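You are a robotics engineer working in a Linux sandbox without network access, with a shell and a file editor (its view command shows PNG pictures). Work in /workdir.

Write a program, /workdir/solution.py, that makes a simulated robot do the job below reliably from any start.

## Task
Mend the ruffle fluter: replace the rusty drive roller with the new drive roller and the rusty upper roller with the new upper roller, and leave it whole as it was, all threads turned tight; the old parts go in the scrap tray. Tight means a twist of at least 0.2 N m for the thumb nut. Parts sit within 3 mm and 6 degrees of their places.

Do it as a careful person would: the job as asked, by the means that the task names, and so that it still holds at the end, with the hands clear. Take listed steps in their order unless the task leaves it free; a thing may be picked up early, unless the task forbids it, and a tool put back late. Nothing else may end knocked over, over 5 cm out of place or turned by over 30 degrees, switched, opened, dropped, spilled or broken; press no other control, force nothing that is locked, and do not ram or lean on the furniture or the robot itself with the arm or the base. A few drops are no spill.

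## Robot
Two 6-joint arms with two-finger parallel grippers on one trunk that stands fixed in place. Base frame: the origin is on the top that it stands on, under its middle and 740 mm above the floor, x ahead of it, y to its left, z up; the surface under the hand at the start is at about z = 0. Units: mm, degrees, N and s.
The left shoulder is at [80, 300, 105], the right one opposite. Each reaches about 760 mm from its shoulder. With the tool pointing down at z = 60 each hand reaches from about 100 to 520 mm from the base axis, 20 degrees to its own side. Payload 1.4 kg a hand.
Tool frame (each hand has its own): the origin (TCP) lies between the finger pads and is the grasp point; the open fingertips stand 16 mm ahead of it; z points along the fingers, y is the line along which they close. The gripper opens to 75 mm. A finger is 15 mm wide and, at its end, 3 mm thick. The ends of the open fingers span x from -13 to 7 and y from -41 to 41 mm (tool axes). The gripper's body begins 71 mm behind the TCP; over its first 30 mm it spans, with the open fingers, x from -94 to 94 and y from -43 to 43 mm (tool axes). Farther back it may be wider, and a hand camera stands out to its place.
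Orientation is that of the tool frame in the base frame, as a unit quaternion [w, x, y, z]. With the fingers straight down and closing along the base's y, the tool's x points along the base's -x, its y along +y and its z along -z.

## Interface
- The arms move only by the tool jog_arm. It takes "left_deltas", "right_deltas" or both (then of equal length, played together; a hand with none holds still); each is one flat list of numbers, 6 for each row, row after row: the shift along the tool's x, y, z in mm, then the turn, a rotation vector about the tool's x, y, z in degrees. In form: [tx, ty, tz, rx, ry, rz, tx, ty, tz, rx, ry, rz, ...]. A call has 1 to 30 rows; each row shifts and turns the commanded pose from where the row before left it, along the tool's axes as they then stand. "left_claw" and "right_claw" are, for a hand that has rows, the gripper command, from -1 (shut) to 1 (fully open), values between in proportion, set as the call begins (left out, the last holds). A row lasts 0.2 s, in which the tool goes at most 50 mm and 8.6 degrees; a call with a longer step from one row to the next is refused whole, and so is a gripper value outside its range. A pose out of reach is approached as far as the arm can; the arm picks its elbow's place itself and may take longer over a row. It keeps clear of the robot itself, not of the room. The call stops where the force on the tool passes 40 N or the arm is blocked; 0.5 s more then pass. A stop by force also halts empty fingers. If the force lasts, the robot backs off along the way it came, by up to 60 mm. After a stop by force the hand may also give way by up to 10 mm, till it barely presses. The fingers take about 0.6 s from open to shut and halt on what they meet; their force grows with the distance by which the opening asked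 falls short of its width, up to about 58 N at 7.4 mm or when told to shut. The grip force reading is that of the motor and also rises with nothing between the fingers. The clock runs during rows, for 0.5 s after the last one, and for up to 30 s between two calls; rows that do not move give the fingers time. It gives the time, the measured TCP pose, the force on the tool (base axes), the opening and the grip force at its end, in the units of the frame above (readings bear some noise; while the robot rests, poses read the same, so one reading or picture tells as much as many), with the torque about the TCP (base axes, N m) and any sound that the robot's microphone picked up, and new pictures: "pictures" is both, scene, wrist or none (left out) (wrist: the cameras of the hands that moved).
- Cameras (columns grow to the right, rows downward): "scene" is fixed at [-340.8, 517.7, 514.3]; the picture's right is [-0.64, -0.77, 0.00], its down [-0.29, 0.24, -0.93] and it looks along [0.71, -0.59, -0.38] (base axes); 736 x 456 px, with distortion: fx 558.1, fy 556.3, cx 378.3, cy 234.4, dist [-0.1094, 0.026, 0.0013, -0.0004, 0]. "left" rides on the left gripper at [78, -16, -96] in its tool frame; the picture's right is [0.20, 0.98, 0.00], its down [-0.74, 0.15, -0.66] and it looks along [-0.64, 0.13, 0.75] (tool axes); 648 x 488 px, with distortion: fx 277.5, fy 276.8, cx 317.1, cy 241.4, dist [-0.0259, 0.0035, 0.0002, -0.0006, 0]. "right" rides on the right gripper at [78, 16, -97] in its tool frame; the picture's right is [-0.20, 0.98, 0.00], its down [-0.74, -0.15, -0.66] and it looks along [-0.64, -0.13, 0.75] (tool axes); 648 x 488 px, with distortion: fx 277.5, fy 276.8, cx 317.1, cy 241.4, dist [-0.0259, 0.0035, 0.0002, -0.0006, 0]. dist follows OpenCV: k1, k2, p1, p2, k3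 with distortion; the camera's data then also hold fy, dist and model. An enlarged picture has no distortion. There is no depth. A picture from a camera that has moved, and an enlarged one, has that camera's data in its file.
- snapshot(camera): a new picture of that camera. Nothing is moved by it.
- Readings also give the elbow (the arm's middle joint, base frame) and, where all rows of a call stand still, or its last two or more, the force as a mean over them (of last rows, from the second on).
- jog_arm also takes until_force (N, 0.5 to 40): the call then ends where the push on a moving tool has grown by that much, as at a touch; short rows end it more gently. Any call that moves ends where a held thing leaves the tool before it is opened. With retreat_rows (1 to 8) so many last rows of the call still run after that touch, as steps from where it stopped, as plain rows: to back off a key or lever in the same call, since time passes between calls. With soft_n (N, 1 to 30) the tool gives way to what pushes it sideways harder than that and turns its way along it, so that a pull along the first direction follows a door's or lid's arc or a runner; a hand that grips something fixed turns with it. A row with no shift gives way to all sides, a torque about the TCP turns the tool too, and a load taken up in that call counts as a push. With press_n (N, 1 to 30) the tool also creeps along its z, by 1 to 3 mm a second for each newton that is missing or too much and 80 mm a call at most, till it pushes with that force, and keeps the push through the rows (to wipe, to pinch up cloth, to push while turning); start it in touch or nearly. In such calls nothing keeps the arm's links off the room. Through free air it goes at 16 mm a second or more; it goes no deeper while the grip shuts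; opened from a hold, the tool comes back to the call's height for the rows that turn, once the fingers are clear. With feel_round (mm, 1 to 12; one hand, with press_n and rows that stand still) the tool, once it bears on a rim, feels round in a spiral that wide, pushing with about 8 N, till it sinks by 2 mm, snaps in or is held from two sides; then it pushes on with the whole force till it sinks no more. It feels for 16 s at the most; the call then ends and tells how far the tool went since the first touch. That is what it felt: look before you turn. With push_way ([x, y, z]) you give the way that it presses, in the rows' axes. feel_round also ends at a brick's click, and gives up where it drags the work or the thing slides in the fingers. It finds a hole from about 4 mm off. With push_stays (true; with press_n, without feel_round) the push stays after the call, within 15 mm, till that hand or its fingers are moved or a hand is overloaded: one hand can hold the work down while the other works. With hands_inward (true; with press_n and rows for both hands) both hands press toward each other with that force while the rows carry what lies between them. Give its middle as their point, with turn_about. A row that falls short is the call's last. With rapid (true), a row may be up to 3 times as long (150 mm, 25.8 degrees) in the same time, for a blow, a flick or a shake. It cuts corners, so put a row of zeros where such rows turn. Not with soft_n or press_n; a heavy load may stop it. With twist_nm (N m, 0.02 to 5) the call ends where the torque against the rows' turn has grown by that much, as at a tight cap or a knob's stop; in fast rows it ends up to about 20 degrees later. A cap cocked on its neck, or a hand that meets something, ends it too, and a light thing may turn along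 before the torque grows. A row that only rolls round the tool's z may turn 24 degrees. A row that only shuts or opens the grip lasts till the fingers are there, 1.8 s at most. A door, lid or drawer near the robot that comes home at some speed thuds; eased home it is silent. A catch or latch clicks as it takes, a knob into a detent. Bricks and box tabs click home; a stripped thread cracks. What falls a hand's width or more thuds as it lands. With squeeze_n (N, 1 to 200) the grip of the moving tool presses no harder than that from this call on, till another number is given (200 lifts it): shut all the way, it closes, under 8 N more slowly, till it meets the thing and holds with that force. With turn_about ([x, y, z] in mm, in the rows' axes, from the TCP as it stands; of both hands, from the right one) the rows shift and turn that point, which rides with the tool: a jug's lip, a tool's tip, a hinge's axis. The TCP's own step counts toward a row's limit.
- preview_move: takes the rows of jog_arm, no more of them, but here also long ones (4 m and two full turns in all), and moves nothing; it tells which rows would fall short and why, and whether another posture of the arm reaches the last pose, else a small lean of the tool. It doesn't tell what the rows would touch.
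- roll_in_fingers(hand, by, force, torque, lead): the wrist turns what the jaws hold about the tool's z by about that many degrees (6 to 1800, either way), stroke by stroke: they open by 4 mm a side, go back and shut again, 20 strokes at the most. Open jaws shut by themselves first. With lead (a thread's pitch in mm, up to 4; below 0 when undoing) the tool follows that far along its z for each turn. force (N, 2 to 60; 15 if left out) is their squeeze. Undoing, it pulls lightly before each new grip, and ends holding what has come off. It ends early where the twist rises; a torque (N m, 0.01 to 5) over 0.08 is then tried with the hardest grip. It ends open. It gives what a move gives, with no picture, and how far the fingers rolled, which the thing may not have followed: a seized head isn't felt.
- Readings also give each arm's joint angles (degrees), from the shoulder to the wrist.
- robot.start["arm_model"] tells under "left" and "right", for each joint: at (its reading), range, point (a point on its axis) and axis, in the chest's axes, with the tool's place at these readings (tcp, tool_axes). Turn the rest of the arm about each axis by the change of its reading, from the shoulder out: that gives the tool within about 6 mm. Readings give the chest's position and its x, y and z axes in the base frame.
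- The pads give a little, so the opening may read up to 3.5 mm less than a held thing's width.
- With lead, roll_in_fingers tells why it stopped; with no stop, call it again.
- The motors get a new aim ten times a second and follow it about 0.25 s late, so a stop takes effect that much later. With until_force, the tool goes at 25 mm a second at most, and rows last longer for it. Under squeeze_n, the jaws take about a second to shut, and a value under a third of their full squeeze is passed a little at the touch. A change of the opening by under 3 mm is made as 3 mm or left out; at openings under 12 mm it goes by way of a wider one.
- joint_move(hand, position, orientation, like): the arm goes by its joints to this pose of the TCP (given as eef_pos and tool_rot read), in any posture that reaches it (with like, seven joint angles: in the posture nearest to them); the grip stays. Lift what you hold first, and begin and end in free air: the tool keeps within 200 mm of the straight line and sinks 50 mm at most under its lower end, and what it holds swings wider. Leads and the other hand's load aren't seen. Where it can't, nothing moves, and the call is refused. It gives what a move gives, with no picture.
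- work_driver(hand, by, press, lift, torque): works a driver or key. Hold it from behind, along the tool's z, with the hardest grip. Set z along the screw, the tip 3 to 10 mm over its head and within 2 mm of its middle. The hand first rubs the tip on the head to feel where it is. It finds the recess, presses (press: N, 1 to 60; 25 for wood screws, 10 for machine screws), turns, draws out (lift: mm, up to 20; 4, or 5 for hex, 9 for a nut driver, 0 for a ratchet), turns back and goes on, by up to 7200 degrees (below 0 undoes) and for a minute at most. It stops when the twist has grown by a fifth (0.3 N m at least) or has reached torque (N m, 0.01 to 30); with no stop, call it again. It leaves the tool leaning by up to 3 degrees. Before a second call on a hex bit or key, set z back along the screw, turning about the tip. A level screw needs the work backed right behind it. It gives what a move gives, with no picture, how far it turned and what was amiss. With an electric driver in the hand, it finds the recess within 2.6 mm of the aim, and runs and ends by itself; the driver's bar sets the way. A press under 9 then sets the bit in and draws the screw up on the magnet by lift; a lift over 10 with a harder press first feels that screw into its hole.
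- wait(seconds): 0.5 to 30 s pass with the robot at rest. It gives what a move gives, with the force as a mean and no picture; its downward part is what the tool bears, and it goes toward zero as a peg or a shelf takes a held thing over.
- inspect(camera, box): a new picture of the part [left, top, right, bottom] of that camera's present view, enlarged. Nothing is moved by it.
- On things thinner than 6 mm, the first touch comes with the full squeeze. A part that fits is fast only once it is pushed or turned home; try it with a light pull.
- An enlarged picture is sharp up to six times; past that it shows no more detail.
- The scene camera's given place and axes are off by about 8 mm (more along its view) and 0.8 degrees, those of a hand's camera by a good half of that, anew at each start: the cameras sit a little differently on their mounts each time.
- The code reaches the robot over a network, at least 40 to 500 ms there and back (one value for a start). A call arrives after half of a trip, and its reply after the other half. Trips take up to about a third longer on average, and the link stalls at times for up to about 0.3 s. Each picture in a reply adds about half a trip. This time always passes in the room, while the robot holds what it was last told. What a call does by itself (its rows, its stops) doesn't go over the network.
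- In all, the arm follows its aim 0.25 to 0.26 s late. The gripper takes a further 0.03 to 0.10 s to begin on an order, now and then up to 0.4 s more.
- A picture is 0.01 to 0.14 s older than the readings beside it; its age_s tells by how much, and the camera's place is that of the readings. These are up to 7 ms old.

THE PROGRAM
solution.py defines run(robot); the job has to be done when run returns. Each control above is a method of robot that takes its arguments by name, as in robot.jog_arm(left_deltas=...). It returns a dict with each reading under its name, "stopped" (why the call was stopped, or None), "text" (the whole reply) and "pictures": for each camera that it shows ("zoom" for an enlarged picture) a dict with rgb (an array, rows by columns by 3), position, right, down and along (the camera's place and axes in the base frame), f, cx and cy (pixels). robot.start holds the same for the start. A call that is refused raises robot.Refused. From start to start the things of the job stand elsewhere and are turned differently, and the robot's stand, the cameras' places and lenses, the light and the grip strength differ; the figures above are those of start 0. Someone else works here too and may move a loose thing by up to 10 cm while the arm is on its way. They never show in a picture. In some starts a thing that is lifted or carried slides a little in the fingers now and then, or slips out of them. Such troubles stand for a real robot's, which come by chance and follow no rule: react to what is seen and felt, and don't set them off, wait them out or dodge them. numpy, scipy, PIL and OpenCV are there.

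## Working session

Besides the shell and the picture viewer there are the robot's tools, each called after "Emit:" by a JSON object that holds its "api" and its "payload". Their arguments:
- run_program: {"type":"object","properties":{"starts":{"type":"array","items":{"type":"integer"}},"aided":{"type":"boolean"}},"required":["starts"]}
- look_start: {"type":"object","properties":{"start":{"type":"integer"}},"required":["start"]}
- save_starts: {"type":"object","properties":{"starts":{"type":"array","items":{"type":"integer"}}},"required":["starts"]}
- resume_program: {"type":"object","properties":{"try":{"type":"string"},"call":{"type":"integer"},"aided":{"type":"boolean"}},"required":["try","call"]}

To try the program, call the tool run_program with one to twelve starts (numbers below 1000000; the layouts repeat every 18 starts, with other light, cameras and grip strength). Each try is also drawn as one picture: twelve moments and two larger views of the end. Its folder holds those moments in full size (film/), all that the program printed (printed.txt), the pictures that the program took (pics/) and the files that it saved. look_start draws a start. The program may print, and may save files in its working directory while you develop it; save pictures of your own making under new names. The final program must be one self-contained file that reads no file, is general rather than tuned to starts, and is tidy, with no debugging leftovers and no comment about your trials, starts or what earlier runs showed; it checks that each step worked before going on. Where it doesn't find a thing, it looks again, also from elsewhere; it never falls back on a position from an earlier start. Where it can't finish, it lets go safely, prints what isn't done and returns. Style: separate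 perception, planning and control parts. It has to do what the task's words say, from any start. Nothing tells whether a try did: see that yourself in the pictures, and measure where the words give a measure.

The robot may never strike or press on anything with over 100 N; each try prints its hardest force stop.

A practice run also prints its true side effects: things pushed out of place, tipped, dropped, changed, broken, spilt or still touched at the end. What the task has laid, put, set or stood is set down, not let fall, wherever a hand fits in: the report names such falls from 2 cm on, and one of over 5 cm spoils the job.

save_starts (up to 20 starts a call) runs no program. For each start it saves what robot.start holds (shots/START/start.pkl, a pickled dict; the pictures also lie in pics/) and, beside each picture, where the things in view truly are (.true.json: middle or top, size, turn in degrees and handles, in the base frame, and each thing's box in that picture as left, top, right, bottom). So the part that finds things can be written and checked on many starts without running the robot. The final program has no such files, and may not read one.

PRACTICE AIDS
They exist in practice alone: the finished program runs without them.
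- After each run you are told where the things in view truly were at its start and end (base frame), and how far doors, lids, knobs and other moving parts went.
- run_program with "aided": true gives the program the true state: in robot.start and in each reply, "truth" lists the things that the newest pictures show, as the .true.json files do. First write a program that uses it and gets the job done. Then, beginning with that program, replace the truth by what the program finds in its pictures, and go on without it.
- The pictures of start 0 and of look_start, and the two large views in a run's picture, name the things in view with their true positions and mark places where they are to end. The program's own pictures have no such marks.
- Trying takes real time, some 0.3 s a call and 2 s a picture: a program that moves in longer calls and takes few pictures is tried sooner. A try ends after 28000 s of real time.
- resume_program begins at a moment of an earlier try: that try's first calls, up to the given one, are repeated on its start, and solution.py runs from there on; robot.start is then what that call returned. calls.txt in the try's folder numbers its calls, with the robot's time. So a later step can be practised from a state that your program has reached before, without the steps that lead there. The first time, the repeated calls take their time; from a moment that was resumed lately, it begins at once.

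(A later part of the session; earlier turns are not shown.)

```bash
cd /workdir && cat src/e_kin.py src/f_eye.py
```

```text
# ================================================================ perception: where the hands are

JOINTS = [0, 1, 3, 4, 5, 6]


def reading_pose(reply, hand):
    w, x, y, z = reply[hand + "_tool_rot"]
    return pose(reply[hand + "_eef_pos"], Rotation.from_quat([x, y, z, w]).as_matrix())


class Chain:
    """An arm as its readings describe it, in the robot's base frame."""

    def __init__(self, start, hand):
        model, chest = start["arm_model"][hand], np.array(start["chest position"])
        self.rest = np.array(model["at"])[JOINTS]
        self.low, self.high = np.array(model["range"])[JOINTS].T
        self.points = np.array(model["point"])[JOINTS] + chest
        self.axes = unit(np.array(model["axis"])[JOINTS])
        self.tool = pose(model["tcp"] + chest, Rotation.from_matrix(np.array(model["tool_axes"]).T).as_matrix())

    def forward(self, angles):
        """The tool's pose, and its twist (in its own axes) for a degree of each joint."""
        link, twists = np.eye(4), []
        for point, axis, angle in zip(self.points, self.axes, angles - self.rest):
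            twists.append(adjoint(link @ pose(point)) @ np.r_[0, 0, 0, axis])
            link = link @ pose(point) @ pose(rotation=turn(axis * angle)) @ pose(-point)
        tool = link @ self.tool
        return tool, adjoint(inverse(tool)) @ np.array(twists).T

    def solve(self, target, angles):
        """The joint angles for a tool pose, starting from the given ones; limits are not applied."""
        for _ in range(40):
            tool, jacobian = self.forward(angles)
            step = np.linalg.lstsq(jacobian, twist_of(inverse(tool) @ target), rcond=None)[0]
            angles = angles + step / max(1, np.abs(step).max() / 20)
            if np.abs(step).max() < 0.003:
                break
        return (angles + 180) % 360 - 180


class Belief:
    """Where a tool truly is on the bench, given its readings: a Kalman filter fed by pictures.

    The state holds an offset and a play for each joint, a shift of the arm's foot with its turn about z,
    and a shift of the tool.
    """

    def __init__(self, chain, bench):
        self.chain, self.base = chain, inverse(bench)
        self.state = np.zeros(19)
        self.covariance = spread(*[1.8] * 6, *[0.15] * 6, 20, 20, 8, 5, 2, 2, 2)
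        self.slack = np.zeros(6)

    def _parts(self, state):
        offsets = state[:6] + state[6:12] * self.slack
        return flat(*state[12:16]) @ self.base, offsets, pose(state[16:])

    @property
    def robot_frame(self):
        return self._parts(self.state)[0]

    @property
    def limits(self):
        """The joints' limits as readings: an offset brings one of a joint's stops nearer."""
        offsets = self.state[:6]
        return self.chain.low + np.maximum(-offsets - 1, 0), self.chain.high - np.maximum(offsets - 1, 0)

    def tool(self, angles, state=None):
        foot, offsets, tip = self._parts(self.state if state is None else state)
        return foot @ self.chain.forward(angles + offsets)[0] @ tip

    def angles(self, target, near):
        foot, offsets, tip = self._parts(self.state)
        return self.chain.solve(inverse(foot) @ target @ inverse(tip), near + offsets) - offsets

    def sensitivity(self, angles):
        back = inverse(self.tool(angles))
        return np.array([twist_of(back @ self.tool(angles, self.state + 0.01 * step)) / 0.01
                         for step in np.eye(len(self.state))]).T

    def moved(self, change):
        self.slack = np.clip(self.slack + change / 0.3, -1, 1)
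        travel = np.abs(change)
        self.loosen(np.sqrt(0.07 ** 2 * np.minimum(travel, 1) + 0.025 ** 2 * travel))

    def loosen(self, degrees):
        self.covariance[:6, :6] += spread(*degrees * np.ones(6))

    def learn(self, lever, expected, innovation, remaining):
        """Takes in a fit that moved a pose by innovation and cut its covariance from expected to remaining."""
        gain = self.covariance @ lever.T @ np.linalg.inv(expected)
        self.state = self.state + gain @ innovation
        self.covariance = self.covariance - gain @ (expected - remaining) @ gain.T


# ================================================================ perception: the camera on a wrist

FIXED = spread(*[0.05] * 6)
BENCH_DEPTH = 425
SURE_FIND = 0.78
Sighting = namedtuple("Sighting", "match where lever expected")
Find = namedtuple("Find", "sighting view where in_view coloured quality")


def looseness(thing, where, shift, yaw, rise=0.3, tilt=0.2):
    """Covariance, in the frame of a thing at a bench pose, of its sliding and turning on its support."""
    lever = adjoint(pose(thing.middle, where[:3, :3].T))
    return lever @ spread(shift, shift, rise, tilt, tilt, yaw) @ lever.T


class Eye:
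    """Takes pictures from where its arm stands, and corrects the scene and the arm's belief by them."""

    def __init__(self, robot, arm, scene):
        self.robot, self.arm, self.scene = robot, arm, scene
        picture = robot.start["pictures"][arm.hand]
        self.wide = View(picture)
        self.tint = tint_of(self.wide)
        self.given_mount = inverse(camera_pose(picture)) @ reading_pose(robot.start, arm.hand)
        self.mount = self.given_mount

    @property
    def camera(self):
        return self.arm.tool @ inverse(self.mount)

    def look(self, points=None):
        """A picture, enlarged to the given bench points where there are any."""
        hand = self.arm.hand
        if points is None:
            picture = self.robot.snapshot(camera=hand)["pictures"][hand]
        else:
            picture = self.robot.inspect(camera=hand, box=self._box_round(points))["pictures"]["zoom"]
        self.arm.read(camera_pose(picture) @ self.given_mount)
        view = View(picture, self.tint)
        view.hide_gripper(self.mount, self.arm.opening)
        return view

    def _box_round(self, points):
        whole = self.wide.size
        pixels = np.clip(self.wide.project(apply(inverse(self.camera), points)), 0, whole)
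        size = whole * np.clip((np.ptp(pixels, axis=0) / whole).max() * 1.1, 1 / 6, 1)
        corner = np.clip((pixels.min(0) + pixels.max(0) - size) / 2, 0, whole - size)
        return [int(value) for value in (*corner, *(corner + size))]

    def calibrate(self):
        """Finds how the camera sits on its mount from the outline of the fingers. Tells whether it could."""
        opening = self.arm.opening
        tips = [on_finger(FINGER_OUTLINE, side, opening + 30) for side in (-1, 1)]
        view = self.look(apply(self.arm.tool, np.vstack(tips + [[(20, 0, 30)]])))
        view.free[:] = 1
        lever = adjoint(inverse(self.given_mount))
        found = match(view, lambda tool: finger_edges(view, tool, opening), self.given_mount,
                      lever @ spread(3.5, 3.5, 5, 0.3, 0.3, 0.3) @ lever.T)
        if found.score > 0.7:
            self.mount = found.pose
        return found.score > 0.7

    def fit(self, view, solids, where, covariance, others):
        """Fits solids near a bench pose, allowing for the covariance of that and for the doubt about the arm."""
        belief, to_camera = self.arm.belief, inverse(self.camera)
        lever = -adjoint(inverse(where) @ self.arm.tool) @ belief.sensitivity(self.arm.angles)
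        expected = lever @ belief.covariance @ lever.T + covariance
        found = match(view, edges_of(view, solids, placed(others, to_camera)), to_camera @ where, expected)
        return Sighting(found, where, lever, expected)

    def accept(self, sighting):
        """Corrects the belief by a fit, and returns the bench pose of what was fitted."""
        innovation = twist_of(inverse(sighting.where) @ self.camera @ sighting.match.pose)
        self.arm.belief.learn(sighting.lever, sighting.expected, innovation, sighting.match.covariance)
        return self.camera @ sighting.match.pose

    def anchor(self, view=None):
        """Corrects the belief by the sight of the bolted-down fluter. Tells whether that was seen."""
        parts = self.scene.fluter()
        sighting = self.fit(view or self.look(), self.scene.solids(parts), np.eye(4), FIXED,
                            self.scene.solids_besides(parts))
        if sighting.match.score >= GOOD_FIT:
            self.accept(sighting)
        return sighting.match.score >= GOOD_FIT

    def find_fluter(self):
        """Ties a belief that knows only the robot's frame to the bench. Tells whether it could."""
        arm, yoke, view = self.arm, self.scene.yoke, self.look()
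        camera = self.camera
        for pixels in patches(view, camera, yoke.material, 2 * yoke.area)[:4]:
            arm.belief = Belief(arm.chain, footprint(on_level(view, camera, pixels, yoke.centre[2] + 4)))
            if self.anchor(view):
                return True
        arm.belief = Belief(arm.chain, np.eye(4))
        return False

    def weigh(self, view, thing, where, *leeway):
        """Fits a thing near a pose, and rates the fit by its edges, its colours and how much of it is in view."""
        others = self.scene.solids_besides([thing])
        sighting = self.fit(view, thing.solids, where, looseness(thing, where, *leeway), others)
        found = sighting.match
        in_view, coloured = coverage(view, placed(thing.solids, found.pose), placed(others, inverse(self.camera)))
        return Find(sighting, view, self.camera @ found.pose, in_view, coloured,
                    found.score * coloured * (0.3 + 0.7 * in_view))

    def spot(self, thing, shift, yaw, rise=0.3, tilt=0.2, doubt=0.0):
        """Looks at a thing where it is believed to rest. Tells whether it is there; doubt asks for a better fit."""
        if thing.askew:
            rise, tilt = max(rise, 3), max(tilt, 4)
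        find = self.weigh(self.look(thing.corners(4 + shift)), thing, thing.pose, shift, yaw, rise, tilt)
        if find.sighting.match.score < thing.good_fit + doubt or find.coloured < 0.5:
            return False
        self.scene.update(thing, self.accept(find.sighting))
        return True

    def gauge(self, thing):
        """Measures how a held thing lies between the fingers, where it may have slid. Tells whether it could."""
        view = self.look(thing.corners(10))
        lever = adjoint(inverse(thing.grip) @ pose((0, 0, 8)))
        others = placed(self.scene.solids_besides([thing]), inverse(self.camera))
        best = None
        for slide, swivel, cant in ((2.5, 3, 0.6), (6, 10, 200 / thing.size)):
            found = match(view, edges_of(view, thing.solids, others), self.mount @ thing.grip,
                          lever @ spread(slide, 0.6, slide, cant, swivel, cant) @ lever.T)
            if best is None or found.score > best.score + 0.03:
                best = found
            if best.score > 0.78:
                break
        if best.score >= GOOD_FIT:
            thing.grip = inverse(self.mount) @ best.pose
        return best.score >= GOOD_FIT

    def slid_to(self, where, height):
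        """A pose that looks nearly the same from here: moved along the line of sight to a height."""
        sight = where[:3, 3] - self.camera[:3, 3]
        return pose(sight * (height - where[2, 3]) / sight[2]) @ where

    def guesses(self, view, thing, pixels):
        """Poses of a thing that would give a patch: on the bench top, or on top of something else."""
        supports = [] if isinstance(thing, Stand) else self.scene.supports()
        found = []
        for support, height in [(None, 0)] + supports:
            height += support.pose[2, 3] if support else 0
            place = footprint(on_level(view, self.camera, pixels, height + apply(thing.resting(), thing.middle)[2]))
            if support:
                likely = support.covers(place[:3, 3], 10)
            else:
                likely = not any(other.covers(place[:3, 3], -20) for other, _ in supports)
            if likely and self._is_on_bench(place):
                found += [raised(place, height) @ way for way in thing.ways_to_lie()]
        return found

    def sight(self, thing, doubt):
        """Looks for a lost thing all over the view: at its haunts, and at patches of its colour.

        A clear sight ends its being lost. Returns the bench point of the best glimpse, if there was any.
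        """
        view = self.look()
        self.anchor(view)
        groups = [group for group in self.scene.haunts(thing)
                  if view.shows(apply(inverse(self.camera), thing.corners(0, group[0]))).any()]
        outlines = patches(view, self.camera, thing.material, thing.area, self.scene.solids_besides([thing]))
        groups += islice(filter(None, (self.guesses(view, thing, pixels) for pixels in outlines)), 3)
        finds = []
        for guesses in groups:
            view = self.look(thing.corners(20, guesses[0]))
            finds += [self.weigh(view, thing, guess, 0.05 * thing.size + 3, 8) for guess in guesses]
            finds = sorted((find for find in finds if find.coloured > 0.3 and self._has_room(thing, find.where)),
                           key=lambda find: -find.quality)
            if finds and finds[0].quality > SURE_FIND:
                break
        if not finds:
            return None
        best = finds[0]
        if best.quality < SURE_FIND and not isinstance(thing, Stand):
            propped = max((self._propped(thing, find) for find in finds[:3]), key=lambda find: find.quality)
            if propped.quality > best.quality + 0.08:
                best = propped
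        if best.sighting.match.score > thing.good_fit + doubt and min(best.in_view, best.coloured) > 0.57:
            self.scene.update(thing, self.accept(best.sighting))
            thing.askew = best is not finds[0]
        return apply(best.where, thing.middle)

    def _propped(self, thing, find):
        """A find, bettered by letting the thing rise and tilt."""
        for _ in range(4):
            freer = self.weigh(find.view, thing, find.where, 4, 8, 6, 600 / thing.size)
            if freer.quality < find.quality + 0.01 or not self._has_room(thing, freer.where):
                break
            find = freer
        return find

    def _is_on_bench(self, where):
        """Whether a pose is in front of the leaflet, whose drawings look like parts."""
        return 0 < (inverse(self.arm.belief.robot_frame) @ where)[0, 3] < BENCH_DEPTH

    def _has_room(self, thing, where):
        """Whether a thing so placed is neither sunk in the bench top nor in something else."""
        others = [] if isinstance(thing, Stand) else self.scene.solids_besides([thing])
        return overlap(placed(thing.solids, where), others) < 5.5
```

```bash
cd /workdir && cat src/g_plan.py src/h_arm.py
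```

```text
# ================================================================ planning: grips, strokes and free places

Plan = namedtuple("Plan", "arm grasp goal final")
MAST_RADIUS, ARM_FOOT_RADIUS = 38, 55
FINGER_ROOM = 10
CARES = (1, 0.5, 0, -0.5)


def turned_about(axis, tool, degrees, rise=0.0):
    """A tool pose turned about the upright line through a point."""
    return flat(axis[0], axis[1], rise, degrees) @ flat(-axis[0], -axis[1]) @ tool


def opening_for(part):
    return part.widths[0] + 2 * FINGER_ROOM


def stroke_limits(arm, axis, tool):
    """How far, clockwise and anticlockwise, the tool can swing about a stud."""
    limits = []
    for way in (-1, 1):
        degrees = 30
        while degrees < 90 and arm.reaches(turned_about(axis, tool, way * (degrees + 10), 6), 4):
            degrees += 10
        limits.append(way * degrees)
    return limits


def wrist_turn(arm, tool):
    return abs((yaw_of(tool) - arm.bearing(tool[:3, 3]) + 180) % 360 - 180)


def clear_height(part, where):
    """How far a part has to rise straight up from a pose before it is free of the fluter."""
    in_fluter = np.linalg.norm(where[:2, 3] - part.home[:2, 3]) < 15
    return max(0, part.home[2, 3] + part.entry + 5 - where[2, 3]) if in_fluter else 0


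class Planner:
    """Chooses hands, grasps and places. Where no choice leaves full room to spare, it makes do with less care."""

    def __init__(self, scene, arms):
        self.scene, self.arms = scene, arms

    def nearest_arms(self, *places):
        return sorted(self.arms, key=lambda arm: max(np.linalg.norm(place[:2] - arm.foot[:2]) for place in places))

    def robot_body(self, berth=0):
        """The mast and the arms' feet, with a berth round them."""
        mast = peg(*self.arms[0].belief.robot_frame[:2, 3], (0, 300), 2 * (MAST_RADIUS + berth), "black")
        return [mast] + [peg(*arm.foot[:2], (0, 300), 2 * (ARM_FOOT_RADIUS + berth), "black") for arm in self.arms]

    # ---- grasps

    def has_room(self, tool, opening, obstacles, care):
        """Whether the hand keeps clear. The room asked for grows with the distance from the fingertips."""
        local = hand_points(opening)
        points = apply(tool, local)
        wanted = 1 + 0.12 * max(care, 0) * np.hypot(local[:, 0], 16 - local[:, 2]) + 10 * min(care, 0)
        if gaps(points, self.robot_body()).min() < 4 * care:
            return False
        return (np.minimum(points[:, 2], gaps(points, obstacles)) >= wanted).all()

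    def handiest(self, arm, part, poses, grasp, care):
        """Of poses of a part, that in which the arm can hold it so with the least turned wrist; None if there is none."""
        obstacles = self.scene.solids_besides([part])
        for where in sorted(poses, key=lambda where: wrist_turn(arm, where @ grasp)):
            tool = where @ grasp
            lean = angle_between(tool[:3, 2], np.array([0, 0, -1.0]))
            if lean > (27 if clear_height(part, where) else 52) or abs(tool[2, 1]) > 0.25 or wrist_turn(arm, tool) > 130:
                continue
            if care >= 0 and arm.has_balked_near(tool):
                continue
            if all(arm.reaches(raised(tool, height), 3 + 3 * care) for height in (0, max(15, clear_height(part, where)))):
                if self.has_room(tool, opening_for(part), obstacles + placed(part.solids, where), care):
                    return where
        return None

    def transfer(self, part, goals):
        """The first move that takes a part toward one of the goals; the nearer arm and the best grasp come first."""
        for care in CARES:
            plan = self._route(part, goals, care)
            if plan:
                return plan
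        raise Trouble(f"no hand can take the {part.name} where it has to go")

    def _route(self, part, goals, care):
        """Searches back from the goals, through places where the grip can be changed, to where the part is."""
        grasps = part.grasps()
        holds = [(arm, index) for arm in self.nearest_arms(part.centre, goals[0][:3, 3]) for index in range(len(grasps))]
        stations = [[part.pose], goals]

        @lru_cache(None)
        def held_at(station, arm, index):
            poses = [twin for where in stations[station] for twin in part.twins(where)]
            return self.handiest(arm, part, poses, grasps[index], care)

        def link(start, end):
            return next((hold for hold in holds if held_at(start, *hold) is not None
                         and held_at(end, *hold) is not None), None)

        queue = [1]
        for end in queue:
            hold = link(0, end)
            if hold:
                offset = inverse(part.pose) @ held_at(0, *hold)
                return Plan(hold[0], offset @ grasps[hold[1]], held_at(end, *hold) @ inverse(offset), end == 1)
            if all(held_at(0, *hold) is None for hold in holds):
                return None
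            if end == 1:
                stations += [[where] for where in self.resting_places(part, part.ways_to_leave())]
            queue += [start for start in range(2, len(stations)) if start not in queue and link(start, end)]
        return None

    def reachable_with(self, arm, part, goals):
        """The first of the goals that a held part can be taken to as it lies in the hand; None if there is none."""
        for care in CARES:
            for goal in goals:
                where = self.handiest(arm, part, part.twins(goal), inverse(part.grip), care)
                if where is not None:
                    return where
        return None

    # ---- places

    def free_place(self, part, way, wish, obstacles, berth):
        """A roomy pose for a part that lies in a given way, on the robot's side of the fluter and near a wish.

        Also returns how much room there is round it.
        """
        ticks = [np.linspace(low, high, 2 + int((high - low) / 25)) for low, high in zip(part.low, part.high)]
        body = np.unique(np.round(apply(way, grid(*ticks)) * (1, 1, 0) + (0, 0, 3)), axis=0)
        places = grid(range(-190, -70, 10), range(-280, 281, 10), 0)
        room = gaps((places[:, None] + body).reshape(-1, 3), obstacles + self.robot_body(berth))
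        room = np.minimum(room.reshape(len(places), -1).min(1), 35)
        best = np.argmax(room - 0.1 * np.linalg.norm(places[:, :2] - wish, axis=1))
        return flat(*places[best]) @ way, room[best]

    def parking_places(self):
        """Where the yoke and the nuts wait while the rollers are changed."""
        middle = self.arms[0].belief.robot_frame[1, 3] / 2
        places, obstacles = {}, self.scene.solids(self.scene.known())
        for part in (self.scene.yoke, *self.scene.nuts):
            places[part] = self.free_place(part, part.resting(), (-115, middle + 1.9 * part.home[1, 3]), obstacles, 78)[0]
            obstacles += placed(part.solids, places[part])
        return places

    def resting_places(self, part, ways):
        """Poses in which a part can be left for a while, lying in one of the given ways."""
        obstacles = self.scene.solids_besides([part])
        found = [self.free_place(part, way, (-115, y), obstacles, 50) for way in ways for y in (100, -100)]
        poses = [where for where, room in found if room > 15]
        if isinstance(part, Roller):
            poses += self.tray_places(part)
        return poses

    def tray_places(self, roller):
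        """The rollers lie side by side in the tray, slanted so that the wrist has turn to spare."""
        tray = self.scene.tray
        along = tray.pose @ (HALF_TURN if abs(yaw_of(tray.pose)) > 90 else np.eye(4)) @ flat(0, 0, 4, -15)
        others = self.scene.solids_besides([roller, tray])
        line = np.array([(0, y, 14) for y in range(-90, 91, 15)])
        places = [along @ flat(x * (-1 if roller.drive else 1), 0) for x in (32, -32, 55, -55, 0)]
        places.sort(key=lambda place: -min(gaps(apply(place, line), others).min(), 35))
        return [places[0] @ way for way in roller.ways_to_lie()]

    def lookouts(self, near):
        """Arms and tool poses for looking at a bench point from several sides, then round it, then all over the bench."""
        aims = [(near[0] + x, near[1] + y, aside) for x, y, aside in (
            (0, 0, 0), (0, 0, 60), (0, 0, -60), (0, 130, 20), (0, -130, -20), (-100, 0, 40), (100, 0, -40))]
        aims += [(x, side * y, side * aside) for side in (1, -1)
                 for x, y, aside in ((-130, 90, 0), (-60, 250, 0), (40, 330, 20), (80, 90, -50))]
        for x, y, aside in aims:
            point = np.array([x, y, 20])
            for arm in self.nearest_arms(point):
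                tool = self._lookout(arm, point, aside)
                if tool is not None and self.has_room(tool, FULL_OPENING, [], 1):
                    yield arm, tool
                    break

    def _lookout(self, arm, point, aside):
        """A tool pose that has a point in the part of the camera's view which the fingers leave free."""
        tool = hand_down((point[0], point[1], 190), arm.bearing(point) + aside, 8)
        for _ in range(2):
            camera, ray = tool @ inverse(arm.eye.mount), tool[:3, :3] @ turn((0, -19, 0))[:, 2]
            target = camera[:3, 3] + ray * (point[2] - camera[2, 3]) / ray[2]
            try:
                tool = arm.leaned(hand_down(tool[:3, 3] + (point - target) * (1, 1, 0), arm.bearing(point) + aside, 8))
            except Trouble:
                return None
        return tool



# ================================================================ control: one arm

FRICTION_LAG = np.array([0.33, 0.66, 0.48, 0.58, 0.42, 0.44])
LIMIT_ROOM = np.array([4, 4, 15, 4, 4, 4])
FULL_OPENING, EMPTY_OPENING = 75.0, 8.0
CRUISE_HEIGHT = 180


def rows_between(start, end, rapid):
    """The fewest rows for jog_arm that lead from one pose to another."""
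    twist = twist_of(inverse(start) @ end)
    count = int(max(np.linalg.norm(twist[:3]) / 49, np.linalg.norm(twist[3:]) / (25 if rapid else 8.5))) + 1
    poses = [from_twist(twist * step / count) for step in range(count + 1)]
    return [twist_of(inverse(a) @ b) for a, b in zip(poses, poses[1:])]


def line_between(start, end, stride):
    twist = twist_of(inverse(start) @ end)
    count = int(max(np.linalg.norm(twist[:3]) / stride, np.linalg.norm(twist[3:]) / 6)) + 1
    return [start @ from_twist(twist * step / count) for step in range(1, count + 1)]


class Arm:
    def __init__(self, robot, hand, scene):
        self.robot, self.hand = robot, hand
        self.side = 1 if hand == "left" else -1
        self.chain = Chain(robot.start, hand)
        self.belief = Belief(self.chain, np.eye(4))
        self.eye = Eye(robot, self, scene)
        self.angles = self.chain.rest.copy()
        self.note(robot.start)
        self.command = self.angles.copy()
        self.balks = []

    # ---- readings

    def note(self, reply):
        self.opening = reply[self.hand + "_opening"]
        self.read(reading_pose(reply, self.hand))
        return reply

    def read(self, tool):
        angles = self.chain.solve(tool, self.angles)
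        self.belief.moved(angles - self.angles)
        self.angles = angles

    @property
    def tool(self):
        return self.belief.tool(self.angles)

    def holds(self, part):
        return any(abs(self.opening - width) < 4 for width in part.widths)

    def steady_torque(self):
        """The torque on the tool in the bench's axes, as a mean at rest."""
        return self.belief.robot_frame[:3, :3] @ self.note(self.robot.wait(seconds=0.5))[self.hand + "_ft_torque"]

    # ---- reach

    @property
    def foot(self):
        return apply(self.belief.robot_frame, self.chain.points[0])

    def bearing(self, point):
        """The azimuth of a point as seen from the arm's foot."""
        return np.degrees(np.arctan2(point[1] - self.foot[1], point[0] - self.foot[0]))

    def angles_for(self, target):
        return self.belief.angles(target, self.chain.rest)

    def reaches(self, target, margin):
        angles, (low, high) = self.angles_for(target), self.belief.limits
        miss = np.abs(twist_of(inverse(self.belief.tool(angles)) @ target)).max()
        return min(*(angles - low), *(high - angles)) >= margin and miss < 0.1

    def leaned(self, target, pivot=None):
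        """The target, leaning about a bench point no more than the joints' limits demand."""
        if self.reaches(target, 3):
            return target
        point = np.zeros(3) if pivot is None else apply(inverse(target), pivot)

        def misses(angles):
            offset = inverse(target) @ self.belief.tool(angles)
            return np.r_[apply(offset, point) - point, 0.1 * turn_of(offset)]

        low, high = self.belief.limits
        best = least_squares(misses, self.chain.rest, bounds=(low + LIMIT_ROOM, high - 3.5), ftol=1e-4)
        if np.linalg.norm(best.fun) > 6:
            raise Trouble("a place is out of reach")
        return self.belief.tool(best.x)

    def holding(self, part, where):
        """The tool pose that puts a held part at a pose."""
        return self.leaned(where @ inverse(part.grip), where[:3, 3])

    def has_balked_near(self, target):
        """Whether the arm has failed to get to a like pose before."""
        return any(np.linalg.norm(balk[:3, 3] - target[:3, 3]) < 60 and angle_of(inverse(balk) @ target) < 25
                   for balk in self.balks)

    # ---- motion

    def jog(self, rows, **options):
        options[self.hand + "_deltas"] = [float(value) for row in rows for value in row]
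        return self.note(self.robot.jog_arm(**options))

    def follow(self, path, **options):
        """Commands the joints through a path. Returns why it was stopped, if it was."""
        path = np.clip(path, *self.belief.limits + np.array([[0.6], [-0.6]]))
        tools = [self.chain.forward(angles)[0] for angles in [self.command, *path]]
        rows = [row for a, b in zip(tools, tools[1:]) for row in rows_between(a, b, options.get("rapid"))]
        for first in range(0, len(rows), 30):
            reply = self.jog(rows[first:first + 30], **options)
            if reply["stopped"] or "out of reach" in reply["text"]:
                self.command = self.angles.copy()
                return reply["stopped"] or "out of reach"
        self.command = path[-1]
        return None

    def _drag(self, path, touching=False, **options):
        """Takes the joints through a path, with the command running ahead of them by their friction.

        In free air, whatever else then lies between command and joints is put down to load or drift.
        """
        commands, lead = [], self.command - self.angles
        for before, after in zip([self.angles, *path], path):
            lead = np.clip(lead + 3 * (after - before), -FRICTION_LAG, FRICTION_LAG)
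            commands.append(after + lead)
        had_hold = self.opening > EMPTY_OPENING
        stopped = self.follow(commands, **options)
        if stopped and had_hold and self.opening < EMPTY_OPENING:
            raise Trouble(f"a part slipped from the {self.hand} hand")
        if stopped and not touching and np.abs(path[-1] - self.angles).max() > 1.5:
            self.balks.append(self.belief.tool(path[-1]))
            raise Trouble(f"the {self.hand} arm was held up")
        if not stopped and not touching:
            self.command = self.angles + lead + np.clip(0.6 * (self.command - self.angles - lead), -0.3, 0.3)
        return stopped

    def _joint_path(self, poses, start):
        path = [start]
        for target in poses:
            path.append(self.belief.angles(target, path[-1]))
        return path[1:]

    def sweep(self, poses, **options):
        """Takes the tool through bench poses, one for each row."""
        return self._drag(self._joint_path(poses, self.angles), **options)

    def move(self, target, stride=12.0, **options):
        """Takes the tool along a line to a bench pose, so many mm in a row."""
        return self.sweep(line_between(self.tool, target, stride), **options)

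    def travel(self, target):
        """Takes the tool to a bench pose: up, across above everything on the bench, and down."""
        here = self.tool
        shift = twist_of(inverse(here) @ target)
        if np.linalg.norm(target[:2, 3] - here[:2, 3]) < 15 and np.linalg.norm(shift[3:]) < 20:
            return self.move(target, 20)
        up, over = (self.leaned(raised(end, max(0, CRUISE_HEIGHT - end[2, 3]))) for end in (here, target))
        path = self._joint_path(line_between(here, up, 25), self.angles)
        change = self.angles_for(over) - path[-1]
        count = int(np.abs(change / (4, 5, 6, 7, 7, 7.5)).max()) + 1
        path += [path[-1] + change * step / count for step in range(1, count + 1)]
        return self._drag(path + self._joint_path(line_between(over, target, 22), path[-1]))

    def rise(self, height):
        self.move(self.leaned(raised(self.tool, height)), 15)

    def nudge(self, motion):
        """Moves the command by a small motion in the bench frame, whatever holds the tool back."""
        return self.follow([self.belief.angles(motion @ self.belief.tool(self.command), self.command)])

    def relax(self):
        """Stops pressing on whatever the tool touches."""
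        return self.follow([self.angles])

    def miss(self, target):
        """How far the tool is from a target; height counts for less, and a degree for about a millimetre."""
        shift = (target[:3, 3] - self.tool[:3, 3]) * (1, 1, 0.5)
        return max(np.linalg.norm(shift), angle_of(inverse(self.tool) @ target) / 0.8)

    def settle(self, target, within, tries=4):
        """Works the tool through the joints' friction onto a target in free air."""
        for _ in range(tries):
            if self.miss(target) < within:
                return
            change = self.angles_for(target) - self.angles
            if np.abs(change).max() > 1.2:
                self.move(target)
            else:
                self.follow([self.command + 0.9 * change])
                self.command = self.angles + np.clip(self.command - self.angles, -1.8 * FRICTION_LAG, 1.8 * FRICTION_LAG)

    def grip(self, opening):
        claw = float(np.clip(2 * opening / FULL_OPENING - 1, -1, 1))
        self.jog([np.zeros(6)], **{self.hand + "_claw": claw})
```

```bash
cd /workdir && cat src/i_job.py src/z_run.py
```

```text
# ================================================================ control: the job

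PITCH, THREAD_LENGTH = 1.0, 6.0
# Readings in N m: the 0.2 asked for plus the wrist's friction, which has to do where the fingers slip, and with a margin.
LEAST_TWIST, FIRM_TWIST = 0.33, 0.42
ATTEMPTS = 8


class Job:
    def __init__(self, robot):
        self.robot, self.scene = robot, Scene()
        self.arms = [Arm(robot, hand, self.scene) for hand in ("left", "right")]
        self.planner = Planner(self.scene, self.arms)
        self.busy, self.parking = None, {}

    def steps(self):
        """What is to be done, in order. Each step starts from how things stand, so it can be tried again."""
        scene = self.scene
        return [("find the fluter", self.find_fluter),
                ("find the new rollers and the tray", self.survey),
                *[(f"take off the {part.name}", partial(self.take_off, part)) for part in (*scene.nuts, scene.yoke)],
                *[(f"scrap the {part.name}", partial(self.scrap, part))
                  for part in (scene.rusty_upper, scene.rusty_drive)],
                *[(f"fit the {part.name}", partial(self.fit, part))
                  for part in (scene.new_drive, scene.new_upper, scene.yoke)],
                *[(f"screw on the {nut.name}", partial(self.screw_on, nut)) for nut in scene.nuts],
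                ("check the work", self.check)]

    def insist(self, step):
        """Tries a step till it works, freeing the hand after each failure."""
        for attempt in range(ATTEMPTS):
            try:
                if attempt:
                    self.free_hand()
                return step()
            except (Trouble, self.robot.Refused):
                if attempt == ATTEMPTS - 1:
                    raise

    def free_hand(self):
        """Leaves the working hand empty, open and clear; what it still holds is set down."""
        arm = self.busy
        if arm is None:
            return
        arm.relax()
        for part in [thing for thing in self.scene.things if thing.holder]:
            if arm.holds(part):
                self.lift(arm, part)
                self.set_down(arm, part, self.refuge(arm, part))
            else:
                part.lose()
        if arm.opening < EMPTY_OPENING:
            arm.rise(20)
        arm.grip(max(arm.opening, 45))
        arm.rise(np.clip(CRUISE_HEIGHT - arm.tool[2, 3], 0, 60))

    # ---- sharing the bench

    def withdraw(self, arm):
        arm.travel(arm.leaned(arm.belief.robot_frame @ hand_down((270, 400 * arm.side, CRUISE_HEIGHT))))

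    def use(self, arm):
        """One arm works at a time; the other waits at its side."""
        if self.busy not in (None, arm):
            self.withdraw(self.busy)
        self.busy = arm

    def leave(self):
        self.free_hand()
        self.use(None)

    # ---- finding things

    def find_fluter(self):
        for arm in self.arms:
            arm.belief = Belief(arm.chain, np.eye(4))
            calibrated = arm.eye.calibrate()
            self.withdraw(arm)
            if not calibrated and not arm.eye.calibrate():
                raise Trouble(f"the {arm.hand} camera does not show its fingers")
        for arm in self.arms:
            self.use(arm)
            for x, y, toward in ((290, 20, -45), (250, 100, -20), (250, -60, -70), (330, 60, -70)):
                arm.travel(arm.leaned(hand_down((x, y * arm.side, 200), 0, 15, toward * arm.side)))
                if arm.eye.find_fluter():
                    break
            else:
                raise Trouble("the fluter is not to be seen")
            for yaw in (-10, -80):
                arm.travel(arm.leaned(hand_down((0, 30 * arm.side, 185), yaw * arm.side)))
                arm.eye.anchor()

    def survey(self):
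        scene = self.scene
        for stand, side in ((scene.tray, -1), (scene.cradle, 1)):
            self.search(stand, flat(0, 280 * side))
        for roller in (scene.new_drive, scene.new_upper):
            self.search(roller, scene.cradle.pose)
        self.parking = self.planner.parking_places()

    def look_for(self, thing, arm, tool, doubt):
        """Looks for a lost thing from a tool pose. Returns the bench point of a glimpse of it, if there was any."""
        self.use(arm)
        if all(other.holder is not arm for other in self.scene.things):
            arm.grip(FULL_OPENING)
        arm.travel(tool)
        return arm.eye.sight(thing, doubt)

    def search(self, thing, clue):
        """Looks for a thing from one place after another, and follows a glimpse up with a better look.

        At first only a very good fit is trusted.
        """
        thing.clue = clue
        for count, lookout in enumerate(self.planner.lookouts(apply(clue, thing.middle))):
            doubt = max(0.07, 0.2 - 0.04 * count)
            glimpse = self.look_for(thing, *lookout, doubt)
            if thing.clue is not None and glimpse is not None:
                for better in islice(self.planner.lookouts(glimpse), 1):
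                    self.look_for(thing, *better, doubt)
            if thing.clue is None:
                return
        raise Trouble(f"the {thing.name} is not to be seen")

    def locate(self, thing):
        """Finds a thing again if it has been lost, and first whatever it lay in."""
        if thing.clue is not None:
            stand = self.scene.stand_of(thing)
            if stand:
                self.search(stand, stand.pose)
            self.search(thing, thing.clue)

    def expect(self, arm, thing, *looseness):
        """Makes sure by a look that a thing is where it is believed to be."""
        if not arm.eye.spot(thing, *looseness):
            thing.lose()
            raise Trouble(f"the {thing.name} is not where it was")

    # ---- handling

    def check_held(self, arm, part):
        if not arm.holds(part):
            raise Trouble(f"the {part.name} is not in the hand")

    def reach_for(self, part, goals):
        """Brings the open fingers round a part. Returns the plan for taking it toward one of the goals."""
        plan = self.planner.transfer(part, goals)
        arm, mounted = plan.arm, part in self.scene.fluter()
        self.use(arm)
        arm.grip(opening_for(part))
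        arm.travel(arm.leaned(raised(part.pose @ plan.grasp, max(45, 20 + clear_height(part, part.pose)))))
        for looseness in ((5, 3), (2, 1)):
            if mounted:
                arm.eye.anchor()
            self.expect(arm, part, *((0.7, 0.3) if mounted else looseness))
            arm.settle(part.pose @ plan.grasp, 1.5, 1 if looseness[0] > 2 else 4)
        if arm.miss(part.pose @ plan.grasp) > 3.5:
            arm.balks.append(part.pose @ plan.grasp)
            raise Trouble(f"the {arm.hand} hand does not get to the {part.name}")
        return plan

    def lift(self, arm, part):
        arm.move(raised(arm.tool, max(clear_height(part, part.pose) + 3, 15)), 8)
        self.check_held(arm, part)

    def pick(self, part, goals):
        """Ends holding a part with a grip that suits one of the goals. Returns the plan for getting there."""
        for _ in range(5):
            self.locate(part)
            plan = self.reach_for(part, goals)
            arm = plan.arm
            if isinstance(part, Nut) and part in self.scene.fluter():
                self.unscrew(arm, part, plan.grasp)
            else:
                arm.grip(0)
                part.holder, part.grip = arm, inverse(plan.grasp)
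                self.check_held(arm, part)
            self.lift(arm, part)
            if plan.final:
                return plan
            self.set_down(arm, part, plan.goal)
            part.lose()
        raise Trouble(f"the {part.name} cannot be gripped as it has to be")

    def hover(self, arm, part, where):
        """Carries a held part to a pose in free air. Tells whether it was seen how it lies in the hand there."""
        self.use(arm)
        arm.travel(arm.holding(part, where))
        self.check_held(arm, part)
        return arm.eye.gauge(part)

    def lower(self, arm, part, goal):
        """Lowers a held part toward a pose till something stops it. Returns how far above the pose it is then."""
        top = part.pose[2, 3] - goal[2, 3]
        while top > -15:
            arm.move(arm.holding(part, raised(goal, top - 10)), 3.5, touching=True)
            top, before = part.pose[2, 3] - goal[2, 3], top
            if top > before - 5.5:
                break
        self.check_held(arm, part)
        return top

    def feel_for(self, arm, part, goal):
        """Slides a part that has come down on a rim to its place, and then round that. Tells whether it sank in."""
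        level = part.pose[2, 3]
        arm.nudge(pose((0, 0, -3)))
        for aim in [np.zeros(2)] + [1.5 * turn((0, 0, angle))[:2, 0] for angle in range(0, 360, 60)]:
            for _ in range(4):
                miss = goal[:2, 3] + aim - part.pose[:2, 3]
                if np.linalg.norm(miss) < 0.5:
                    break
                arm.nudge(flat(*unit(miss) * np.clip(1.5 * np.linalg.norm(miss), 1.4, 2.5)))
                if part.pose[2, 3] < level - 1.2:
                    return True
        return False

    def let_go(self, arm, part, where):
        arm.relax()
        part.put(where)
        part.askew = False
        arm.grip(opening_for(part) - 2)
        arm.rise(max(45, 20 + clear_height(part, where)))

    def set_down(self, arm, part, goal):
        """Lowers a held part till its support stops it, and lets go. If it is not seen to stay there, it is lost."""
        self.hover(arm, part, raised(goal, 25))
        arm.move(arm.holding(part, raised(goal, 8)), 6)
        if self.lower(arm, part, goal) > 10:
            arm.balks.append(goal @ inverse(part.grip))
            raise Trouble(f"the {part.name} does not get down")
        self.let_go(arm, part, goal)
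        if not arm.eye.spot(part, 5, 3, doubt=0.15):
            part.lose()

    def refuge(self, arm, part):
        """Where a held part can be set down as it lies in the hand; best where it came from."""
        came_from = [] if clear_height(part, part.last_rest) else [part.last_rest]
        ways = part.ways_to_leave() + [part.resting(yaw, turn_of(part.pose)) for yaw in COMPASS]
        goal = self.planner.reachable_with(arm, part, came_from + self.planner.resting_places(part, ways))
        if goal is None:
            raise Trouble(f"there is no place to set the {part.name} down")
        return goal

    def lower_in(self, arm, part, goal):
        """Lowers a held part toward its place in the fluter. Returns how far above it the part has stopped.

        A nut stops on its thread or, little higher, on top of its stud; which it is shows in how it lines up.
        """
        top = self.lower(arm, part, goal)
        if isinstance(part, Nut) and -4 < top < 10 and arm.eye.anchor() and arm.eye.gauge(part):
            where = arm.eye.slid_to(part.pose, goal[2, 3])
            if np.linalg.norm(where[:3, 3] - goal[:3, 3]) > 1.9 or part.pose[2, 3] > STUD_TOP - 1:
                where = arm.eye.slid_to(part.pose, STUD_TOP)
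            part.grip = inverse(arm.tool) @ where
        return part.pose[2, 3] - goal[2, 3]

    def seat(self, arm, part, goal):
        """Brings a held part over its place in the fluter and eases it in.

        Where a roller comes down on a post, the torque tells with which end, and the next try is aimed away from that.
        """
        above = raised(goal, clear_height(part, goal))
        self.hover(arm, part, raised(above, 22))
        aside = np.eye(4)
        for _ in range(5):
            arm.move(arm.holding(part, aside @ raised(above, 4)))
            arm.eye.anchor()
            self.check_held(arm, part)
            if not arm.eye.gauge(part) or self.planner.reachable_with(arm, part, [goal]) is None:
                raise Trouble(f"the {part.name} lies badly in the hand")
            arm.settle(arm.holding(part, aside @ above), 0.8, 6)
            top = self.lower_in(arm, part, aside @ goal)
            if isinstance(part, Roller) and top > part.entry - 8:
                aside = flat(0, -0.8 * np.sign(arm.steady_torque()[0] - 0.05)) @ aside
            else:
                for _ in range(3):
                    if top < part.play / 2 or not self.feel_for(arm, part, goal):
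                        break
                    top = self.lower_in(arm, part, goal)
            if top < part.play and part.is_at(goal, 7, 8):
                return
            arm.relax()
        raise Trouble(f"the {part.name} does not go into its place")

    # ---- thumb nuts

    def swing(self, arm, nut, tool, start, end, rise, pace=15, **options):
        """Swings the tool about the nut's stud from one angle to another, so many degrees in a row."""
        angles = np.linspace(start, end, int(abs(end - start) / pace) + 2)[1:]
        return arm.sweep([turned_about(nut.home[:2, 3], tool, angle, rise) for angle in angles], rapid=True, **options)

    def regrip(self, arm, nut, tool, start, end, look):
        """Lets go of a nut on its stud and swings back for another stroke; tool is the grasp at its seat."""
        arm.grip(60)
        self.swing(arm, nut, tool, start, end, nut.pose[2, 3] - PLATE_TOP)
        if look:
            arm.eye.anchor()
            self.expect(arm, nut, 0.2, 0.1, 1.0)
        arm.settle(turned_about(nut.home[:2, 3], tool, end, nut.pose[2, 3] - PLATE_TOP), 1.5 if look else 3, 2)
        arm.grip(0)
        self.check_held(arm, nut)

    def pulls_off(self, arm):
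        """Tries a gripped nut with a pull, and tells whether it came along."""
        before = arm.tool
        arm.move(raised(before, 15), 8, touching=True)
        if arm.tool[2, 3] - before[2, 3] > 6:
            return True
        arm.relax()
        return False

    def unscrew(self, arm, nut, grasp):
        """Turns the nut between the open fingers till a pull lifts it off its stud. Ends holding it."""
        tool = pose(nut.home[:3, 3], nut.pose[:3, :3]) @ grasp
        low, high = stroke_limits(arm, nut.home[:2, 3], tool)
        arm.grip(0)
        start = 0
        for stroke in range(40):
            height = min(THREAD_LENGTH, nut.pose[2, 3] - PLATE_TOP + PITCH * (high - start) / 360)
            self.swing(arm, nut, tool, start, high, height + 2, touching=True)
            self.check_held(arm, nut)
            nut.put(pose(nut.home[:3, 3] + (0, 0, height), nut.pose[:3, :3]))
            if height > THREAD_LENGTH - 1.2 * PITCH and self.pulls_off(arm):
                nut.holder, nut.grip = arm, inverse(grasp)
                return self.check_held(arm, nut)
            start = low
            self.regrip(arm, nut, tool, high, low, stroke % 4 == 0)
        raise Trouble(f"the {nut.name} does not come off")

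    def tighten(self, arm, nut):
        """Turns a gripped nut on by small steps. Tells whether the twist shows that it is tight."""
        twists = []
        for _ in range(16):
            arm.nudge(turned_about(nut.home[:2, 3], np.eye(4), -2))
            twists.append(arm.steady_torque()[2])
            if twists[-1] >= FIRM_TWIST:
                return True
        return np.median(twists[-5:]) >= LEAST_TWIST

    def screw_down(self, arm, nut, grasp):
        """Runs a gripped nut down its stud till the twist rises, then tightens it with a fresh grip."""
        seated = nut.home @ flat(0, 0, 0, yaw_of(nut.pose))
        held, tool = seated @ inverse(nut.pose) @ arm.tool, seated @ grasp
        nut.put(raised(seated, np.clip(nut.pose[2, 3] - PLATE_TOP, 0, THREAD_LENGTH)))
        low, high = stroke_limits(arm, nut.home[:2, 3], tool)
        start = 0
        for stroke in range(40):
            height = nut.pose[2, 3] - PLATE_TOP
            press = 4 if height > THREAD_LENGTH - PITCH else 1
            stopped = self.swing(arm, nut, tool if stroke else held, start, low, height - press,
                                 8 if height < PITCH else 15, touching=True, twist_nm=0.2)
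            end = (yaw_of(arm.tool) - yaw_of(tool) + 180) % 360 - 180
            nut.put(raised(nut.pose, -min(height, PITCH * (start - end) / 360)))
            start = high / 2 if stopped else high
            self.regrip(arm, nut, tool, end, start, stopped or stroke % 4 == 2)
            if stopped and self.tighten(arm, nut):
                return self.let_go(arm, nut, nut.pose)
        raise Trouble(f"the {nut.name} does not get tight")

    # ---- steps

    def take_off(self, part):
        self.locate(part)
        if self.scene.frame.covers(part.centre):
            plan = self.pick(part, [self.parking[part]])
            self.set_down(plan.arm, part, plan.goal)
            self.locate(part)
        if self.scene.frame.covers(part.centre):
            raise Trouble(f"the {part.name} is still on the fluter")

    def in_tray(self, roller):
        self.locate(self.scene.tray)
        self.locate(roller)
        return all(self.scene.tray.covers(corner) and corner[2] < 60 for corner in roller.corners(-10))

    def scrap(self, roller):
        tray = self.scene.tray
        if not self.in_tray(roller):
            plan = self.pick(roller, self.planner.tray_places(roller))
            self.hover(plan.arm, roller, raised(plan.goal, 120))
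            if not plan.arm.eye.spot(tray, 5, 2, doubt=0.2):
                self.search(tray, tray.pose)
            goal = self.planner.reachable_with(plan.arm, roller, self.planner.tray_places(roller))
            self.set_down(plan.arm, roller, plan.goal if goal is None else goal)
        if not self.in_tray(roller):
            raise Trouble(f"the {roller.name} is not in the tray")

    def check_seat(self, arm, part):
        arm.eye.anchor()
        self.expect(arm, part, 1, 0.5, 1.0, 0.7)
        if not part.is_at(part.home, 2.5, 2.5):
            part.askew = part.jammed = True
            raise Trouble(f"the {part.name} does not sit in its place")

    def fit(self, part):
        self.locate(part)
        if not part.is_at(part.home, 2.5, 2.5):
            plan = self.pick(part, [part.home])
            self.seat(plan.arm, part, plan.goal)
            self.let_go(plan.arm, part, plan.goal)
            self.check_seat(plan.arm, part)

    def screw_on(self, nut):
        self.locate(nut)
        if nut in self.scene.fluter() and not nut.jammed:
            plan = self.reach_for(nut, [nut.home])
            plan.arm.grip(0)
        else:
            plan = self.pick(nut, [nut.home])
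            nut.jammed = False
            self.seat(plan.arm, nut, raised(plan.goal, THREAD_LENGTH))
        self.screw_down(plan.arm, nut, plan.grasp)
        self.check_seat(plan.arm, nut)

    def check(self):
        """A last look at the tray, in case its load has been moved."""
        for roller in (self.scene.rusty_upper, self.scene.rusty_drive):
            roller.lose()
            self.scrap(roller)
        self.leave()


def run(robot):
    job = Job(robot)
    steps = job.steps()
    for index, (_, step) in enumerate(steps):
        try:
            job.insist(step)
        except (Trouble, robot.Refused) as trouble:
            print(f"Stopped: {trouble}. Not done: " + "; ".join(name for name, _ in steps[index:]) + ".")
            with suppress(Trouble, robot.Refused):
                job.insist(job.leave)
            return
    print("The fluter is mended and the rusty rollers are in the scrap tray.")
```

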